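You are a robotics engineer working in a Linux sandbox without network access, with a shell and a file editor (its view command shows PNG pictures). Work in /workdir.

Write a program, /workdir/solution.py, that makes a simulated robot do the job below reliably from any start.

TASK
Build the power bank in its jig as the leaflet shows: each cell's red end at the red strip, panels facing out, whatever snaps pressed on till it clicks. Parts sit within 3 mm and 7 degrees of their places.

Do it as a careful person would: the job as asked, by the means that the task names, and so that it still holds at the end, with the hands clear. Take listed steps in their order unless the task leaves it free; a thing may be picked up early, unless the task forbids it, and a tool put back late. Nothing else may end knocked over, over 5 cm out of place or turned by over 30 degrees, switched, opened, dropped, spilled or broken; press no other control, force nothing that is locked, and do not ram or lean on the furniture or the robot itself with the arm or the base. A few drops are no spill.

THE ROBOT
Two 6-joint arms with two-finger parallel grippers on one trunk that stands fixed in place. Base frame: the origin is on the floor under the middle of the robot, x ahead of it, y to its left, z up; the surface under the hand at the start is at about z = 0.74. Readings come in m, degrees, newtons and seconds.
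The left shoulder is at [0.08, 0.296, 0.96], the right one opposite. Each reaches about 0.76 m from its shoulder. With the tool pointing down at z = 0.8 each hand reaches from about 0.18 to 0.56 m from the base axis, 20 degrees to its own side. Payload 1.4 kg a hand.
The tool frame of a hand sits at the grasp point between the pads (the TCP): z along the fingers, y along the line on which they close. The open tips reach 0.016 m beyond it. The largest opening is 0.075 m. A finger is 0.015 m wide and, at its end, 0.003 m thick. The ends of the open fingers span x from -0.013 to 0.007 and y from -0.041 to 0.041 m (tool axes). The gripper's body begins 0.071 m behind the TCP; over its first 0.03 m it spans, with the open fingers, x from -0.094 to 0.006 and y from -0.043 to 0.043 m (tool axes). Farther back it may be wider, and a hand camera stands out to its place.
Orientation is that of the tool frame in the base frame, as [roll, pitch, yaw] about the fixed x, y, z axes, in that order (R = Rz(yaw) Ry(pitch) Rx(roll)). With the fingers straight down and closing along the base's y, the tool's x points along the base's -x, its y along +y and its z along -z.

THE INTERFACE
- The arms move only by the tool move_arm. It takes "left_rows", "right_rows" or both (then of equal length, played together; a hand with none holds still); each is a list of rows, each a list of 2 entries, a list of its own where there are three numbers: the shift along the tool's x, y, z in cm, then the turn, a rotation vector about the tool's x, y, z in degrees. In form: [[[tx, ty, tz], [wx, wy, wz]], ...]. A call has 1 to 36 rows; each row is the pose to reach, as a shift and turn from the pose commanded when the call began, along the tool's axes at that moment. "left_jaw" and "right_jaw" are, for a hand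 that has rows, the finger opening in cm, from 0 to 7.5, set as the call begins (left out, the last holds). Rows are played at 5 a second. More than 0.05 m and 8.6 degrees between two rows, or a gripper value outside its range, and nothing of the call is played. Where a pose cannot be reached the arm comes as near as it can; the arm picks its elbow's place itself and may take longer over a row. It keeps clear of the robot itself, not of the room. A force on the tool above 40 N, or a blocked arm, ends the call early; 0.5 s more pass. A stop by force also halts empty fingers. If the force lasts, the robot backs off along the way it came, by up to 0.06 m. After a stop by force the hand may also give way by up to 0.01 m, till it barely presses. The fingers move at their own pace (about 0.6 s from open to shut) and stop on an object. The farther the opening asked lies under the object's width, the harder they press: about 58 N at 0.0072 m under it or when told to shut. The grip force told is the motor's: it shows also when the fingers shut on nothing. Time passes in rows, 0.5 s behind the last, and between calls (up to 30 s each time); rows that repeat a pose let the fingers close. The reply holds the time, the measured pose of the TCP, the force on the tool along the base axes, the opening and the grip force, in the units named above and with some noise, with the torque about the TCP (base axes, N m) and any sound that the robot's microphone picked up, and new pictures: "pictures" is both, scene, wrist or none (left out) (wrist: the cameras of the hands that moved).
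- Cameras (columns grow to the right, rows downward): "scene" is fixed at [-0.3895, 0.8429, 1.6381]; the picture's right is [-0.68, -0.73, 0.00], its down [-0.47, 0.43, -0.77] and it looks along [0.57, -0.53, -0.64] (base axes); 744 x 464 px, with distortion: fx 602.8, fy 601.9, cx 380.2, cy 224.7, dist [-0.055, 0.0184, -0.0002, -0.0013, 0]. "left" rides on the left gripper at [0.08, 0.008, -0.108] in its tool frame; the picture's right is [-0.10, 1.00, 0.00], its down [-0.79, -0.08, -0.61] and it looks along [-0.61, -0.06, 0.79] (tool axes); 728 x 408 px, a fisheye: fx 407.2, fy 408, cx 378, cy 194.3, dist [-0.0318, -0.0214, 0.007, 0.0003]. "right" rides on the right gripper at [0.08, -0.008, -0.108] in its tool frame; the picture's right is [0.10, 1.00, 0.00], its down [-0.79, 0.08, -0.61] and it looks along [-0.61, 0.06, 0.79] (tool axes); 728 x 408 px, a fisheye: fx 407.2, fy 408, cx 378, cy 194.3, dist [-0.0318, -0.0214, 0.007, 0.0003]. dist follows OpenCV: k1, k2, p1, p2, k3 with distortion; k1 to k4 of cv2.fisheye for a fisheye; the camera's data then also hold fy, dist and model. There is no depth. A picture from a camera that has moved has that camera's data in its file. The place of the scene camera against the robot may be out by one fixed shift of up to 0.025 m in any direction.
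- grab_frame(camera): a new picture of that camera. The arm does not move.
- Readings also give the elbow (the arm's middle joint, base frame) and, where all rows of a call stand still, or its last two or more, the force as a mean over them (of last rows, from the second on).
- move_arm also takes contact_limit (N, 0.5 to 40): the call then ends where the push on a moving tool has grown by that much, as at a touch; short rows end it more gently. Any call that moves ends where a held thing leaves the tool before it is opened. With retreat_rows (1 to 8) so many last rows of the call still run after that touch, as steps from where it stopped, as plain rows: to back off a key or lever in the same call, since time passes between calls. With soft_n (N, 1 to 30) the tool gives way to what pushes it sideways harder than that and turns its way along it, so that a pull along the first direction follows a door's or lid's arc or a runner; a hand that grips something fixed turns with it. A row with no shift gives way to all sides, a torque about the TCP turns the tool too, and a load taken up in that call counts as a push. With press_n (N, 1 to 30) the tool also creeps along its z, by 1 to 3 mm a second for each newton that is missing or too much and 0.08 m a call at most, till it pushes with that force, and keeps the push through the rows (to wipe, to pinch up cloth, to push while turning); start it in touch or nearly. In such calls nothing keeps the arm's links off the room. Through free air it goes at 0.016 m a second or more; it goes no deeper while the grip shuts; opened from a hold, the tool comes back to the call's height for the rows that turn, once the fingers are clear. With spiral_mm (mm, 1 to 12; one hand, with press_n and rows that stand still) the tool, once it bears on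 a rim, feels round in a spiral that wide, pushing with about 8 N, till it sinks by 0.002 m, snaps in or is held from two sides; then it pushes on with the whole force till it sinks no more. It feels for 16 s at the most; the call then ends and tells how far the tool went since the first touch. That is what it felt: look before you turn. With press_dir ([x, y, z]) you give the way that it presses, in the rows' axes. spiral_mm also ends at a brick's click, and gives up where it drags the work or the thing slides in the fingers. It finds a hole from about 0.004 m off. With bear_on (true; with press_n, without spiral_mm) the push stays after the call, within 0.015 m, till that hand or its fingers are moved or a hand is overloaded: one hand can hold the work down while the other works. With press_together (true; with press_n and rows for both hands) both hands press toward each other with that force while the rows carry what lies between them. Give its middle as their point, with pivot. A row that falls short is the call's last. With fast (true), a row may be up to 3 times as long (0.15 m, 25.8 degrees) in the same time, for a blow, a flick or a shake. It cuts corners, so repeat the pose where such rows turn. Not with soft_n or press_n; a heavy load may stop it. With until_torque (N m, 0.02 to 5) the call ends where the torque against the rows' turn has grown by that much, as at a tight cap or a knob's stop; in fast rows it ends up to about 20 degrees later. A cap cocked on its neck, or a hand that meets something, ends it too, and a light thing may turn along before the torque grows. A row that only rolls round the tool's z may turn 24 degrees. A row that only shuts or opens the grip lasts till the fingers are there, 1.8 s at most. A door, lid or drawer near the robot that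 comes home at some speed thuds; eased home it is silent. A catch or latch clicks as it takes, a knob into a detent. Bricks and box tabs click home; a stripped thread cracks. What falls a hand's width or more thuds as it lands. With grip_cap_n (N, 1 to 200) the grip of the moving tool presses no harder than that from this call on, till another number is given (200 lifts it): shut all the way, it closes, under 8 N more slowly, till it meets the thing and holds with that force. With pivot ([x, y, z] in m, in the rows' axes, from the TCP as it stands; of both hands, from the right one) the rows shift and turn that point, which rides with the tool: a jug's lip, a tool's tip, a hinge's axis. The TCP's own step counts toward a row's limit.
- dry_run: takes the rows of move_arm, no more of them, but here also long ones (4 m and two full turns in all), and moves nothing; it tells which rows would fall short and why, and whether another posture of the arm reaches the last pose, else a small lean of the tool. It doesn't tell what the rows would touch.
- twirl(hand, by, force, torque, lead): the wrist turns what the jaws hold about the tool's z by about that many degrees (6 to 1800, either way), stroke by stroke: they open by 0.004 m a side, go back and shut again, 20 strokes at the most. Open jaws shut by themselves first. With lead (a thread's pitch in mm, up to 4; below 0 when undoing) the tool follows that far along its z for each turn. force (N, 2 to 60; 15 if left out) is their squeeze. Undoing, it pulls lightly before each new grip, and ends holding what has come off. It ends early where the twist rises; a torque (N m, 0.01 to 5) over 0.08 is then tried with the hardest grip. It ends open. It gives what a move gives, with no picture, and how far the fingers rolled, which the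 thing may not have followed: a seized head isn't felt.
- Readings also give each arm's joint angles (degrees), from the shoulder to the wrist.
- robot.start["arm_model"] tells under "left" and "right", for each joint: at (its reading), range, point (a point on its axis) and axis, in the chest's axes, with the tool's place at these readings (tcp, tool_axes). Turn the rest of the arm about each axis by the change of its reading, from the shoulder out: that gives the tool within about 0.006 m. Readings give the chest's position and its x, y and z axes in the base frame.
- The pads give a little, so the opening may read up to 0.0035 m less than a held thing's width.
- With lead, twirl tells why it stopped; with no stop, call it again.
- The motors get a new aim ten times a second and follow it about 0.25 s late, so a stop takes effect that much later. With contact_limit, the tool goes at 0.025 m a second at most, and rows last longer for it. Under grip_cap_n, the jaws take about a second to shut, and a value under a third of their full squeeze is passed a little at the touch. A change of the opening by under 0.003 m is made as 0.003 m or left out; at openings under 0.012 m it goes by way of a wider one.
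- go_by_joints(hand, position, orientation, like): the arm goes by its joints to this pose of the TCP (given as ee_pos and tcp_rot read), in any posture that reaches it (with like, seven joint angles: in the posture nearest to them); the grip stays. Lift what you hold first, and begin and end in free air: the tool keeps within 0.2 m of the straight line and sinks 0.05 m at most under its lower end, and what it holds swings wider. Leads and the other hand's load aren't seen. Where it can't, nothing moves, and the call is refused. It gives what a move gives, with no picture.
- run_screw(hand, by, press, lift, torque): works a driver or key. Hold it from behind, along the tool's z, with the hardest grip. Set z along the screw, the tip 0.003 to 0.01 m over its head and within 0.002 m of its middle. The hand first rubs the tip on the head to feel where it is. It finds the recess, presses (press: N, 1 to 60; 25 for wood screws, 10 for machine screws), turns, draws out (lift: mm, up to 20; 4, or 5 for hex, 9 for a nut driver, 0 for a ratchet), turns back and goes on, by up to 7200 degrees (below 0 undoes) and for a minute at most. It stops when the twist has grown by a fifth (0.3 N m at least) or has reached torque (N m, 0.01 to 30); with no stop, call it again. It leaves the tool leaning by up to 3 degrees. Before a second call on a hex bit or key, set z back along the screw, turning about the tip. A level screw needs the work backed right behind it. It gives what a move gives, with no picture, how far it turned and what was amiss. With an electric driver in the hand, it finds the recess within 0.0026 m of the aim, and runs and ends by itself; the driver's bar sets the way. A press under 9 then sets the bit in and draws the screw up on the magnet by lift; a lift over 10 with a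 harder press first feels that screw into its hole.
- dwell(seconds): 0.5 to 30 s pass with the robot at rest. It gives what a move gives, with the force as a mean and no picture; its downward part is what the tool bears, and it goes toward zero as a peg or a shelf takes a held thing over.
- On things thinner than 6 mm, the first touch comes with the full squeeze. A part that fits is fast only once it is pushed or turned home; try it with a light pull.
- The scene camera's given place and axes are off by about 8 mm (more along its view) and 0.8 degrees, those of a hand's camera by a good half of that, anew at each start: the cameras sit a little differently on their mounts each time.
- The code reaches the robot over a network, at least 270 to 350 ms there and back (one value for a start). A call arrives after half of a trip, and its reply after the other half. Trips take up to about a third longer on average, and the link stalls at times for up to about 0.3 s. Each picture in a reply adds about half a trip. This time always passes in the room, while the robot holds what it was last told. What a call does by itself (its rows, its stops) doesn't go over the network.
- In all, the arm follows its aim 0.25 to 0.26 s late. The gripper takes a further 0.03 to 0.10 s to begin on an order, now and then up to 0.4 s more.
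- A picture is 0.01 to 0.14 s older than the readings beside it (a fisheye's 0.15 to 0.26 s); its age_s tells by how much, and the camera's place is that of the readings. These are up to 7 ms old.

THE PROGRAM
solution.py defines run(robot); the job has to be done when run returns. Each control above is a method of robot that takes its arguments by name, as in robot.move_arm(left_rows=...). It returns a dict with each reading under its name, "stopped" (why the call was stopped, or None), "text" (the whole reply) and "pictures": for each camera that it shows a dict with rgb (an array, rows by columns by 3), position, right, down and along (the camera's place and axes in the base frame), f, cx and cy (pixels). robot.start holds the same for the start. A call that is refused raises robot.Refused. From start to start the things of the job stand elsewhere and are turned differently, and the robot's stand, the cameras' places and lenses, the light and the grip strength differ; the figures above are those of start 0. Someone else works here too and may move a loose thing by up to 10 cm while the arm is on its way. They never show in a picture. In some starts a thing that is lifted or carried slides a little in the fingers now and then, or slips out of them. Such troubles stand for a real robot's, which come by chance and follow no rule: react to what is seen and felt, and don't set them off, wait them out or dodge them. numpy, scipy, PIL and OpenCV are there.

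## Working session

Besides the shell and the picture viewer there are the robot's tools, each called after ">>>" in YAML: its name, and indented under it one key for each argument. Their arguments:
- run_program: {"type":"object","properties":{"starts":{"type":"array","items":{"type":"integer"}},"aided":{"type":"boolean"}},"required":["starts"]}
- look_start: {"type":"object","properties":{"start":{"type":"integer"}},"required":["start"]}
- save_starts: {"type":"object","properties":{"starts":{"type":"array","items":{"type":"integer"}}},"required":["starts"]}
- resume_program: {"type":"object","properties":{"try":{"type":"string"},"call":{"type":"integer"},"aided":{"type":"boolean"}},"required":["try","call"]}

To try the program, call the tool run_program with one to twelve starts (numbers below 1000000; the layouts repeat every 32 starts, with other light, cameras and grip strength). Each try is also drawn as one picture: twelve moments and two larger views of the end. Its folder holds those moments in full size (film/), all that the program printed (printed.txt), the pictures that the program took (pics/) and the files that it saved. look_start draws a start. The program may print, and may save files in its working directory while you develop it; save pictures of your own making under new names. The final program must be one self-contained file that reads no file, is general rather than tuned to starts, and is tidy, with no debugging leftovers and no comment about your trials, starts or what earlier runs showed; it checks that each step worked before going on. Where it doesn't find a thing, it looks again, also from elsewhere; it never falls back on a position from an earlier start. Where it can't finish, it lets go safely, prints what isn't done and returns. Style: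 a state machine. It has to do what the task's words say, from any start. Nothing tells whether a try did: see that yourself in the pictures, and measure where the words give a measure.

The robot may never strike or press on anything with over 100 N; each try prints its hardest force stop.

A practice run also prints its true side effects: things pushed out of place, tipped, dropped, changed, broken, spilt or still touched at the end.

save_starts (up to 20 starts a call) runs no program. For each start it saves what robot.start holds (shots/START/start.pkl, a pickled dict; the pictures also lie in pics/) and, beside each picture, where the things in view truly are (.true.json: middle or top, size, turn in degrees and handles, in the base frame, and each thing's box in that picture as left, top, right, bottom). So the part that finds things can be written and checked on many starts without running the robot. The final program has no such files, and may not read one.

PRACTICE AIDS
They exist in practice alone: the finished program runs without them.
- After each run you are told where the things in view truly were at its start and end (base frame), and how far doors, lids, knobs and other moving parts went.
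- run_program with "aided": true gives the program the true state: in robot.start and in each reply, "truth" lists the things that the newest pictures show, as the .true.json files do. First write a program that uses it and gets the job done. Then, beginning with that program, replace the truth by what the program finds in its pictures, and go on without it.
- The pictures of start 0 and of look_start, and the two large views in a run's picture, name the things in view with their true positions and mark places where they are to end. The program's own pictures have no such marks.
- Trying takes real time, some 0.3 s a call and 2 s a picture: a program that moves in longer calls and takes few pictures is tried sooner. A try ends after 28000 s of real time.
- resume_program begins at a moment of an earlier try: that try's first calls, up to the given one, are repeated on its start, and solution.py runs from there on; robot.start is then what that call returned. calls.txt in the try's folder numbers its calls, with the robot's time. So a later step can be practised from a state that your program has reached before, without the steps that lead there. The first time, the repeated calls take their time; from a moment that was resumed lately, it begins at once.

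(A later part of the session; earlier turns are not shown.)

```bash
cd /workdir; ls; wc -l src/*.py; cat src/a_geom.py src/b_vision.py src/c_hand.py
```

```text
aims.py
bak
build.py
cover.py
crops.py
dev.py
ed.py
ex
fh2.py
finger.pkl
fitfinger.py
fithousing.py
fitparts.py
fittray.py
hviews.pkl
hviews2.pkl
kcal.py
kin0.py
mont.py
off.py
ortho.py
pics
plot.py
runs
shots
show.py
solution.py
src
start0
t.py
t2.py
tail.py
tfind.py
tplan.py
tr.py
trace.py
treach.py
tri.py
v
vis0.py
    97 src/a_geom.py
   303 src/b_vision.py
    71 src/c_hand.py
   117 src/d_models.py
    59 src/e_kinematics.py
   179 src/f_arm.py
   170 src/g_parts.py
   150 src/h_find.py
   263 src/i_scene.py
   230 src/j_plan.py
   166 src/k_rig.py
   404 src/m_job.py
  2209 total
from dataclasses import dataclass
from itertools import product

import cv2
import numpy as np
from scipy.linalg import block_diag
from scipy.spatial import ConvexHull
from scipy.spatial.transform import Rotation

MM = 0.001
DEG = np.pi / 180
TABLE_Z = 0.74
X, Y, Z = np.eye(3)


# ---------------------------------------------------------------- rigid motions

def rot(vector):
    return cv2.Rodrigues(np.asarray(vector, float))[0]


def rotvec(R):
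    return Rotation.from_matrix(R).as_rotvec()


def pose(R=None, p=(0, 0, 0)):
    T = np.eye(4)
    if R is not None:
        T[:3, :3] = R
    T[:3, 3] = p
    return T


def shift(x=0.0, y=0.0, z=0.0):
    return pose(None, (x, y, z))


def turn(axis, angle):
    return pose(rot(np.asarray(axis) * angle))


def inv(T):
    return pose(T[:3, :3].T, -T[:3, :3].T @ T[:3, 3])


def apply(T, points):
    return np.asarray(points) @ T[:3, :3].T + T[:3, 3]


def to_twist(T):
    return np.r_[T[:3, 3], rotvec(T[:3, :3])]


def from_twist(v):
    return pose(rot(v[3:]), v[:3])


def skew(v):
    return np.array([[0, -v[2], v[1]], [v[2], 0, -v[0]], [-v[1], v[0], 0.0]])


def adjoint(T):
    """Carries a small motion given in the frame T over into the frame that T is given in."""
    A = np.zeros((6, 6))
    A[:3, :3] = A[3:, 3:] = T[:3, :3]
    A[:3, 3:] = skew(T[:3, 3]) @ T[:3, :3]
    return A


def spread(mm, degrees):
    """Covariance of a pose from the deviations of its shifts and of its turns."""
    return np.diag(np.r_[np.ones(3) * mm * MM, np.ones(3) * degrees * DEG] ** 2)


def carried(cov, T):
    A = adjoint(T)
    return A @ cov @ A.T


def unit(v):
    return v / np.maximum(np.linalg.norm(v, axis=-1, keepdims=True), 1e-12)


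def norm(v):
    return float(np.linalg.norm(v))


def angle_between(a, b):
    return float(np.arccos(np.clip(unit(a) @ unit(b), -1, 1)))


def heading(T):
    return float(np.arctan2(T[1, 0], T[0, 0]))


def wrap(angle):
    return (angle + np.pi) % (2 * np.pi) - np.pi


# ---------------------------------------------------------------- pictures and model fitting

OPPONENT = np.array([[0.33, 0.45, 0.22], [0.9, -0.9, 0.0], [0.35, 0.35, -0.7]], np.float32)
BACKDROP = np.array([175, 115, 70.0])


class Picture:
    """One fisheye picture of a hand's camera."""

    def __init__(self, data):
        self.rgb = np.ascontiguousarray(data["rgb"])
        self.focal = np.array([data["f"], data["fy"]])
        self.centre = np.array([data["cx"], data["cy"]])
        self.dist = data["dist"]
        self.height, self.width = self.rgb.shape[:2]
        self.tones = self.rgb.astype(np.float32) @ OPPONENT.T
        self.hidden = np.zeros((self.height, self.width), np.uint8)

    def bend(self, angle):
        a2, k = angle * angle, self.dist
        return 1 + a2 * (k[0] + a2 * (k[1] + a2 * (k[2] + a2 * k[3])))

    def project(self, points):
        side = np.maximum(np.hypot(points[..., 0], points[..., 1]), 1e-12)
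        angle = np.arctan2(side, points[..., 2])
        scale = angle * self.bend(np.minimum(angle, 1.3)) / side
        return points[..., :2] * scale[..., None] * self.focal + self.centre

    def rays(self, pixels):
        xy = (pixels - self.centre) / self.focal
        radius = np.maximum(np.hypot(xy[..., 0], xy[..., 1]), 1e-12)
        angle = radius
        for _ in range(6):
            angle = radius / self.bend(np.minimum(angle, 1.3))
        return np.concatenate([xy * (np.sin(angle) / radius)[..., None], np.cos(angle)[..., None]], -1)

    def shows(self, pixels, border=4):
        u, v = np.round(pixels[..., 0]).astype(int), np.round(pixels[..., 1]).astype(int)
        inside = (u >= border) & (u < self.width - border) & (v >= border) & (v < self.height - border)
        return inside & (self.hidden[v.clip(0, self.height - 1), u.clip(0, self.width - 1)] == 0)

    def sample(self, image, pixels):
        pixels = pixels.astype(np.float32)
        return cv2.remap(image, pixels[..., 0], pixels[..., 1], cv2.INTER_LINEAR, borderMode=cv2.BORDER_REPLICATE)


class Shape:
    """A rigid thing made of coloured boxes (x0, x1, y0, y1, z0, z1, colour) and
    cylinders (axis, centre, radius, half length, colour), in millimetres."""

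    def __init__(self, boxes=(), cylinders=(), step=2.0):
        limits = np.array([b[:6] for b in boxes], float).reshape(-1, 3, 2) * MM
        self.low, self.high = limits.min(2), limits.max(2)
        self.colours = np.array([b[6] for b in boxes], float).reshape(-1, 3)
        self.cylinders = [(a, np.array(c) * MM, r * MM, h * MM, np.array(col, float)) for a, c, r, h, col in cylinders]
        self.step = step * MM
        points, tangents = [], []
        for low, high in zip(self.low, self.high):
            for a in range(3):
                along = self.stations(low[a], high[a])
                b, c = (a + 1) % 3, (a + 2) % 3
                for vb in {low[b], high[b]} if high[b] - low[b] > 0.1 * MM else {high[b]}:
                    for vc in {low[c], high[c]} if high[c] - low[c] > 0.1 * MM else {high[c]}:
                        p = np.zeros((len(along), 3))
                        p[:, a], p[:, b], p[:, c] = along, vb, vc
                        points.append(p)
                        tangents.append(np.tile(np.eye(3)[a], (len(along), 1)))
        for a, centre, radius, half, _ in self.cylinders:
            u, v, w = np.roll(np.eye(3), -a - 1, 0)
            phi = np.linspace(0, 2 * np.pi, max(12, int(2 * np.pi * radius / self.step)), endpoint=False)[:, None]
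            for end in (-half, half) if half > 0.1 * MM else (half,):
                points.append(centre + end * w + radius * (np.cos(phi) * u + np.sin(phi) * v))
                tangents.append(np.cos(phi) * v - np.sin(phi) * u)
        self.points, self.tangents = np.vstack(points), np.vstack(tangents)
        self.bounds = np.array([self.points.min(0), self.points.max(0)])
        self.corners = np.array(np.meshgrid(*self.bounds.T)).reshape(3, -1).T

    def stations(self, start, end):
        if end - start < 1.8 * MM:
            return np.zeros(0)
        count = max(1, int(round((end - start) / self.step)))
        return start + (np.arange(count) + 0.5) * (end - start) / count

    def edges(self, eye):
        """Points and tangents of all edges, with the outlines of the cylinders as seen from the eye."""
        points, tangents = [self.points], [self.tangents]
        for a, centre, radius, half, _ in self.cylinders:
            w = np.eye(3)[a]
            out = (eye - centre) * (1 - w)
            along = self.stations(-half, half)[:, None]
            if norm(out) > radius:
                c = radius / norm(out)
                for side in (-1, 1):
                    rim = c * unit(out) + side * np.sqrt(1 - c * c) * np.cross(w, unit(out))
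                    points.append(centre + radius * rim + along * w)
                    tangents.append(np.tile(w, (len(along), 1)))
        return np.vstack(points), np.vstack(tangents)

    def distance(self, points):
        """A lower bound on each point's distance from the shape; negative inside it."""
        gap = np.full(points.shape[:-1], np.inf)
        for low, high in zip(self.low, self.high):
            gap = np.minimum(gap, np.maximum(low - points, points - high).max(-1))
        for a, centre, radius, half, _ in self.cylinders:
            offset = points - centre
            gap = np.minimum(gap, np.maximum(np.linalg.norm(np.delete(offset, a, -1), axis=-1) - radius,
                                             np.abs(offset[..., a]) - half))
        return gap

    def cast(self, eye, rays):
        """Distance, colour and surface normal where each ray first meets the shape."""
        count = len(rays)
        depth, colour, normal = np.full(count, np.inf), np.zeros((count, 3)), np.zeros((count, 3))
        slope = 1 / np.where(np.abs(rays) < 1e-9, 1e-9, rays)
        t0, t1 = (self.bounds[0] - MM - eye) * slope, (self.bounds[1] + MM - eye) * slope
        near = np.flatnonzero(np.minimum(t0, t1).max(1) <= np.maximum(t0, t1).min(1))
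        if len(self.low) and len(near):
            s = slope[near].astype(np.float32)
            lo, hi = (self.low - eye).astype(np.float32), (self.high - eye).astype(np.float32)
            enter, leave = np.float32(0), np.float32(np.inf)
            for a in range(3):
                t0, t1 = s[:, a, None] * lo[:, a], s[:, a, None] * hi[:, a]
                enter, leave = np.maximum(enter, np.minimum(t0, t1)), np.minimum(leave, np.maximum(t0, t1))
            enter[(enter > leave) | (enter <= 0)] = np.inf
            box = enter.argmin(1)
            depth[near], colour[near] = enter[np.arange(len(near)), box], self.colours[box]
            face = np.minimum(s * lo[box], s * hi[box]).argmax(1)
            normal[near, face] = -np.sign(rays[near, face])
        for a, centre, radius, half, paint in self.cylinders if len(near) else ():
            w = np.eye(3)[a]
            o, d = (eye - centre) * (1 - w), rays[near] * (1 - w)
            qa, qb = np.maximum((d * d).sum(1), 1e-12), d @ o
            disc = qb * qb - qa * (o @ o - radius * radius)
            root = np.sqrt(np.maximum(disc, 0))
            side_in, side_out = (-qb - root) / qa, (-qb + root) / qa
            t0, t1 = (centre[a] - half - eye[a]) * slope[near, a], (centre[a] + half - eye[a]) * slope[near, a]
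            t = np.maximum(side_in, np.minimum(t0, t1))
            hit = (disc > 0) & (t <= np.minimum(side_out, np.maximum(t0, t1))) & (t > 0) & (t < depth[near])
            facing = np.where((t > side_in)[:, None], -np.sign(slope[near, a, None]) * w, (o + t[:, None] * d) / radius)
            depth[near[hit]], colour[near[hit]], normal[near[hit]] = t[hit], paint, facing[hit]
        return depth, colour, normal


def render(bodies, rays, up):
    """Distance, expected colour and body number along rays; bodies are (shape, pose in the camera)."""
    depth, colour, owner = np.full(len(rays), np.inf), np.tile(BACKDROP, (len(rays), 1)), np.full(len(rays), -1)
    for number, (shape, T) in enumerate(bodies):
        t, paint, normal = shape.cast(inv(T)[:3, 3], rays @ T[:3, :3])
        hit = t < depth
        light = 0.6 + 0.4 * np.maximum(normal[hit] @ (up @ T[:3, :3]), -0.3)
        depth[hit], colour[hit], owner[hit] = t[hit], paint[hit] * light[:, None], number
    return depth, colour, owner


class Edges:
    """Model edges in a picture: where they should be, and how they move with the model's pose."""

    def __init__(self, picture, T, points, tangents):
        seen = apply(T, points)
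        self.points, self.seen, self.pixels = points, seen, picture.project(seen)
        step = 1e-5
        grad = np.stack([picture.project(seen + step * T[:3, a]) - self.pixels for a in range(3)], -1) / step
        self.along = unit(np.einsum("nij,nj->ni", grad, tangents))
        self.across = self.along[:, ::-1] * [-1, 1]
        gain = np.einsum("ni,nij->nj", self.across, grad)
        self.jacobian = np.hstack([gain, np.cross(points, gain)])
        self.contrast = np.zeros((len(points), 3))

    def keep(self, chosen):
        for name, value in vars(self).items():
            setattr(self, name, value[chosen])
        return self

    def search(self, picture, reach):
        """Offsets (pixels) and merits of the three best colour steps across each edge."""
        offsets = np.arange(-reach - 2, reach + 2.1, 0.5)
        line = self.pixels[:, None] + offsets[:, None] * self.across[:, None]
        profile = sum(picture.sample(picture.tones, line + s * self.along[:, None]) for s in (-1.4, 0, 1.4)) / 3
        slope = (profile[:, 3:-1] - profile[:, 1:-3]) / 2 + (profile[:, 4:] - profile[:, :-4]) / 4
        response = np.einsum("nkc,nc->nk", slope, unit(self.contrast))
        before, here, after = response[:, :-2], response[:, 1:-1], response[:, 2:]
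        agreement = here / np.maximum(np.linalg.norm(slope[:, 1:-1], axis=2), 1e-6)
        faint = 2.0 + 0.07 * np.linalg.norm(self.contrast, axis=1)[:, None]
        merit = here * here / (here * here + faint * faint) * agreement * agreement
        merit *= (here > before) & (here >= after) & (here > 1.5) & picture.shows(line[:, 3:-3], 2)
        best = np.argsort(-merit, 1)[:, :3]
        fine = 0.25 * (after - before) / np.maximum(2 * here - before - after, 1e-6)
        return np.take_along_axis(offsets[3:-3] + fine.clip(-0.5, 0.5), best, 1), np.take_along_axis(merit, best, 1)


def visible_edges(picture, shape, T, up, others=(), limit=900):
    """The edges of a shape at the pose T (in the camera) that the picture should show."""
    points, tangents = shape.edges(inv(T)[:3, 3])
    seen = apply(T, points)
    chosen = picture.shows(picture.project(seen)) & (np.abs((unit(seen) * (tangents @ T[:3, :3].T)).sum(1)) < 0.95)
    points, tangents, seen = points[chosen], tangents[chosen], seen[chosen]
    bodies = [(shape, T)] + list(others)
    clear = render(bodies, unit(seen), up)[0] > np.linalg.norm(seen, axis=1) - 0.4 * MM
    edges = Edges(picture, T, points[clear], tangents[clear])
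    sides = [render(bodies, picture.rays(edges.pixels + s * edges.across), up) for s in (-1.6, -0.3, 0.3, 1.6)]
    edges.contrast = (sides[2][1] - sides[1][1]) @ OPPONENT.T
    wide = (sides[3][1] - sides[0][1]) @ OPPONENT.T
    strength = np.linalg.norm(edges.contrast, axis=1)
    lone = np.linalg.norm(wide - edges.contrast, axis=1) < 0.6 * strength
    own = (sides[1][2] == 0) | (sides[2][2] == 0)
    good = np.flatnonzero((strength > 14) & lone & own)
    return edges.keep(good[np.linspace(0, len(good) - 1, min(limit, len(good))).astype(int)])


def align(jacobian, offsets, merits, information, pull, start, widths):
    """The small motion that best lays the edges on the steps found, held by a Gaussian prior."""
    motion = start
    for width in widths:
        miss = offsets - (jacobian @ motion)[:, None]
        likeness = merits * np.exp(-0.5 * (miss / width) ** 2)
        share = likeness / (likeness.sum(1, keepdims=True) + 0.08)
        noise = max(1.0, 1.5 * width) ** 2
        hessian = information + (jacobian.T * (share.sum(1) / noise)) @ jacobian
        motion = np.linalg.solve(hessian, information @ pull + jacobian.T @ (share * offsets).sum(1) / noise)
    miss = offsets - (jacobian @ motion)[:, None]
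    match = (merits * np.exp(-0.5 * (miss / 0.9) ** 2)).max(1)
    return motion, hessian, match


class Fit:
    """A fitted pose in the camera, its covariance in its own frame, and how well the picture bears it out."""

    def __init__(self, T, cov, score=0.0, count=0, cost=0.0):
        self.T, self.cov, self.score, self.count, self.cost = T, cov, score, count, cost

    @property
    def merit(self):
        return self.score * self.count / (self.count + 12) - 0.004 * self.cost


def fit_edges(picture, edges_at, prior, cov, rivals=3):
    """Finds the pose near the prior at which the edges given by edges_at(pose) match the picture."""
    information = np.linalg.inv(cov)
    edges = edges_at(prior)
    if len(edges.points) < 8:
        return Fit(prior, cov)
    blur = np.sqrt(np.einsum("ni,ij,nj->n", edges.jacobian, cov, edges.jacobian))
    reach = int(np.clip(3 * np.percentile(blur, 80) + 3, 5, 45))
    offsets, merits = edges.search(picture, reach)
    few = np.linspace(0, len(offsets) - 1, min(len(offsets), 200)).astype(int)
    width = max(1.5, reach / 10)
    grid = np.arange(-reach - 1, reach + 2)
    table = (merits[few, :, None] * np.exp(-0.5 * ((offsets[few, :, None] - grid) / width) ** 2)).max(1)
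    draws = np.random.default_rng(0).normal(size=(3000, 6)) * np.linspace(0, 1.5, 3000)[:, None] ** 0.3
    motions = draws @ np.linalg.cholesky(cov).T
    moved = motions @ edges.jacobian[few].T
    votes = table[np.arange(len(few)), np.round(moved + reach + 1).astype(int).clip(0, len(grid) - 1)].mean(1)
    votes -= 0.002 * (draws * draws).sum(1)
    trials = []
    for _ in range(8):
        top = votes.argmax()
        motion, _, match = align(edges.jacobian[few], offsets[few], merits[few], information, np.zeros(6),
                                 motions[top], (1.5 * width, width, width, 1.3, 1.0))
        trials.append((match.mean() - 0.002 * motion @ information @ motion, motion))
        votes[np.abs(moved - moved[top]).mean(1) < 1.2 * width] = -np.inf
    fits, tried = [], []
    trials.sort(key=lambda trial: -trial[0])
    for vote, motion in trials:
        fresh = all(np.abs(edges.jacobian @ (motion - other)).mean() > 1.2 for other in tried)
        if fresh and len(tried) < rivals and vote > trials[0][0] - 0.12:
            tried.append(motion)
            fits.append(refine_edges(picture, edges_at, prior, cov, prior @ from_twist(motion)))
    return max(fits, key=lambda f: f.merit)


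def refine_edges(picture, edges_at, prior, cov, T):
    information = np.linalg.inv(cov)
    fit = Fit(prior, cov)
    for reach, widths in ((6, (2.5, 1.8, 1.3, 1.0)), (4, (1.3, 1.0, 0.8, 0.8)), (4, (1.0, 0.8, 0.8))):
        edges = edges_at(T)
        if len(edges.points) < 8:
            return Fit(prior, cov)
        offsets, merits = edges.search(picture, reach)
        motion, hessian, match = align(edges.jacobian, offsets, merits, information, to_twist(inv(T) @ prior),
                                       np.zeros(6), widths)
        T = T @ from_twist(motion)
        away = to_twist(inv(prior) @ T)
        weight = np.minimum(np.linalg.norm(edges.contrast, axis=1), 70)
        fit = Fit(T, np.linalg.inv(hessian), match @ weight / weight.sum(), len(match), away @ information @ away)
        if reach == 4 and np.abs(edges.jacobian @ motion).mean() < 0.25:
            break
    return fit


def fit_shape(picture, shape, prior, cov, up, others=(), rivals=3):
    """Fits a shape to a picture; the other bodies, given as they lie about the prior, move along with it."""
    def edges_at(T):
        return visible_edges(picture, shape, T, up, [(other, T @ inv(prior) @ at) for other, at in others])

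    return fit_edges(picture, edges_at, prior, cov, rivals)


def along_ray(T, mm):
    """Covariance of a pose T in the camera that is in doubt only in its distance."""
    ray = np.r_[unit(T[:3, 3]) @ T[:3, :3], np.zeros(3)]
    return np.outer(ray, ray) * (mm * MM) ** 2


# ---------------------------------------------------------------- the hand as its camera sees it

SIDE = {"left": 1, "right": -1}
TIP, WIDE = 16 * MM, 75 * MM
# Outlines of a finger in the tool's axes (mm); y counts outward from the pad.
FINGER_OUTER = np.array([(6.6, 3.1, 13.8), (6.6, 4.45, 5.8), (6.4, 6.45, -4.4), (7.0, 7.6, -13.3), (6.6, 12.85, -24.2),
                         (6.7, 16.8, -34.2), (6.6, 21.0, -43.8), (6.3, 24.3, -51.5)]) * MM
FINGER_BACK = np.array([(-5.2, 0, 15.0), (-16.9, 0, 2.0), (-26.0, 0.1, -11.3), (-38.8, 0.1, -32.0)]) * MM
FINGER_SOLE = np.array([(4.0, 0, 15.7), (-3.0, 0, 15.7)]) * MM
FINGER_END = np.array([(6.1, 0.6, 15.7), (6.1, 1.8, 15.9)]) * MM
FINGER_SLIDE = np.array([(7.3, -32, -63.7), (7.3, -12, -63.7)]) * MM


def nominal_mount(hand):
    s = SIDE[hand]
    u, _, v = np.linalg.svd([[-0.0975 * s, -0.787, -0.609], [0.9952, -0.0772 * s, -0.0596 * s], [0, -0.612, 0.791]])
    return pose(u @ v, (0.08, 0.008 * s, -0.108))


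def on_finger(points, side, opening):
    return (np.asarray(points) + [0, opening / 2, 0]) * [1, side, 1]


def finger_edges(picture, T, hand, opening):
    lines = [(FINGER_SLIDE, SIDE[hand], -1)]
    for side in (-1, 1):
        lines += [(FINGER_OUTER, side, -1), (FINGER_END, side, -1)]
        if opening > 0.04:
            lines += [(FINGER_BACK, side, 1), (FINGER_SOLE, side, 1)]
    points, tangents, signs = [], [], []
    for line, side, sign in lines[opening < 0.04:]:
        corners = on_finger(line, side, opening)
        for a, b in zip(corners, corners[1:]):
            count = max(3, int(norm(b - a) / (1.5 * MM)))
            points += [a + (b - a) * (i + 0.5) / count for i in range(count)]
            tangents += [unit(b - a)] * count
            signs += [sign * side] * count
    edges = Edges(picture, T, np.array(points), np.array(tangents))
    edges.contrast = np.outer(signs, OPPONENT @ [110.0, 60.0, 25.0])
    return edges.keep(picture.shows(edges.pixels))


def hide_fingers(picture, T, hand, opening):
    """Marks the pixels that the fingers and their slides cover; T is the tool's pose in the camera."""
    mask = np.zeros_like(picture.hidden)
    base = np.array([(7, 26.5, -54), (7, 26.5, -72), (-30, 26.5, -75), (-60, 0, -72), (7, 0, -72)]) * MM
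    sole = np.array([(6.8, 0, 16), (6.8, 2.6, 16), (-5, 2.6, 16)]) * MM
    blocks = []
    for side in (-1, 1):
        rings = np.vstack([sole, FINGER_BACK[:2], FINGER_OUTER[:4], [(0.0066, 0, -0.0133)], FINGER_BACK[2:3]])
        shank = np.vstack([FINGER_OUTER[3:], [(0.0066, 0, -0.0133)], FINGER_BACK[2:], base])
        blocks += [on_finger(rings[:7], side, opening), on_finger(rings[4:], side, opening), on_finger(shank, side, opening)]
    slide = np.array([(7.5, y, z) for y in (-36, 26) for z in (-63, -90)]) * MM
    rail = np.array([(x, y, z) for x, z in ((-1, -71), (7, -100)) for y in (-45, 45)]) * MM
    for block in blocks + [on_finger(slide, SIDE[hand], opening), rail]:
        lines = block[:, None, None] + np.linspace(0, 1, 5)[:, None] * (block[None, :, None] - block[:, None, None])
        pixels = picture.project(apply(T, lines.reshape(-1, 3)))
        cv2.fillConvexPoly(mask, cv2.convexHull(np.round(pixels).astype(np.int32)), 1)
    picture.hidden = cv2.dilate(mask, cv2.getStructuringElement(cv2.MORPH_ELLIPSE, (5, 5)))


def find_mount(hand, pictures):
    """The camera's true pose on the tool, from pictures of the fingers at given openings."""
    nominal = nominal_mount(hand)
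    T, cov = inv(nominal), carried(spread([3.5, 3.5, 6], 0.35), nominal)
    for picture, opening in pictures:
        fit = fit_edges(picture, lambda at: finger_edges(picture, at, hand, opening), T, cov)
        T, cov = fit.T, fit.cov
    return inv(T), fit.score
```

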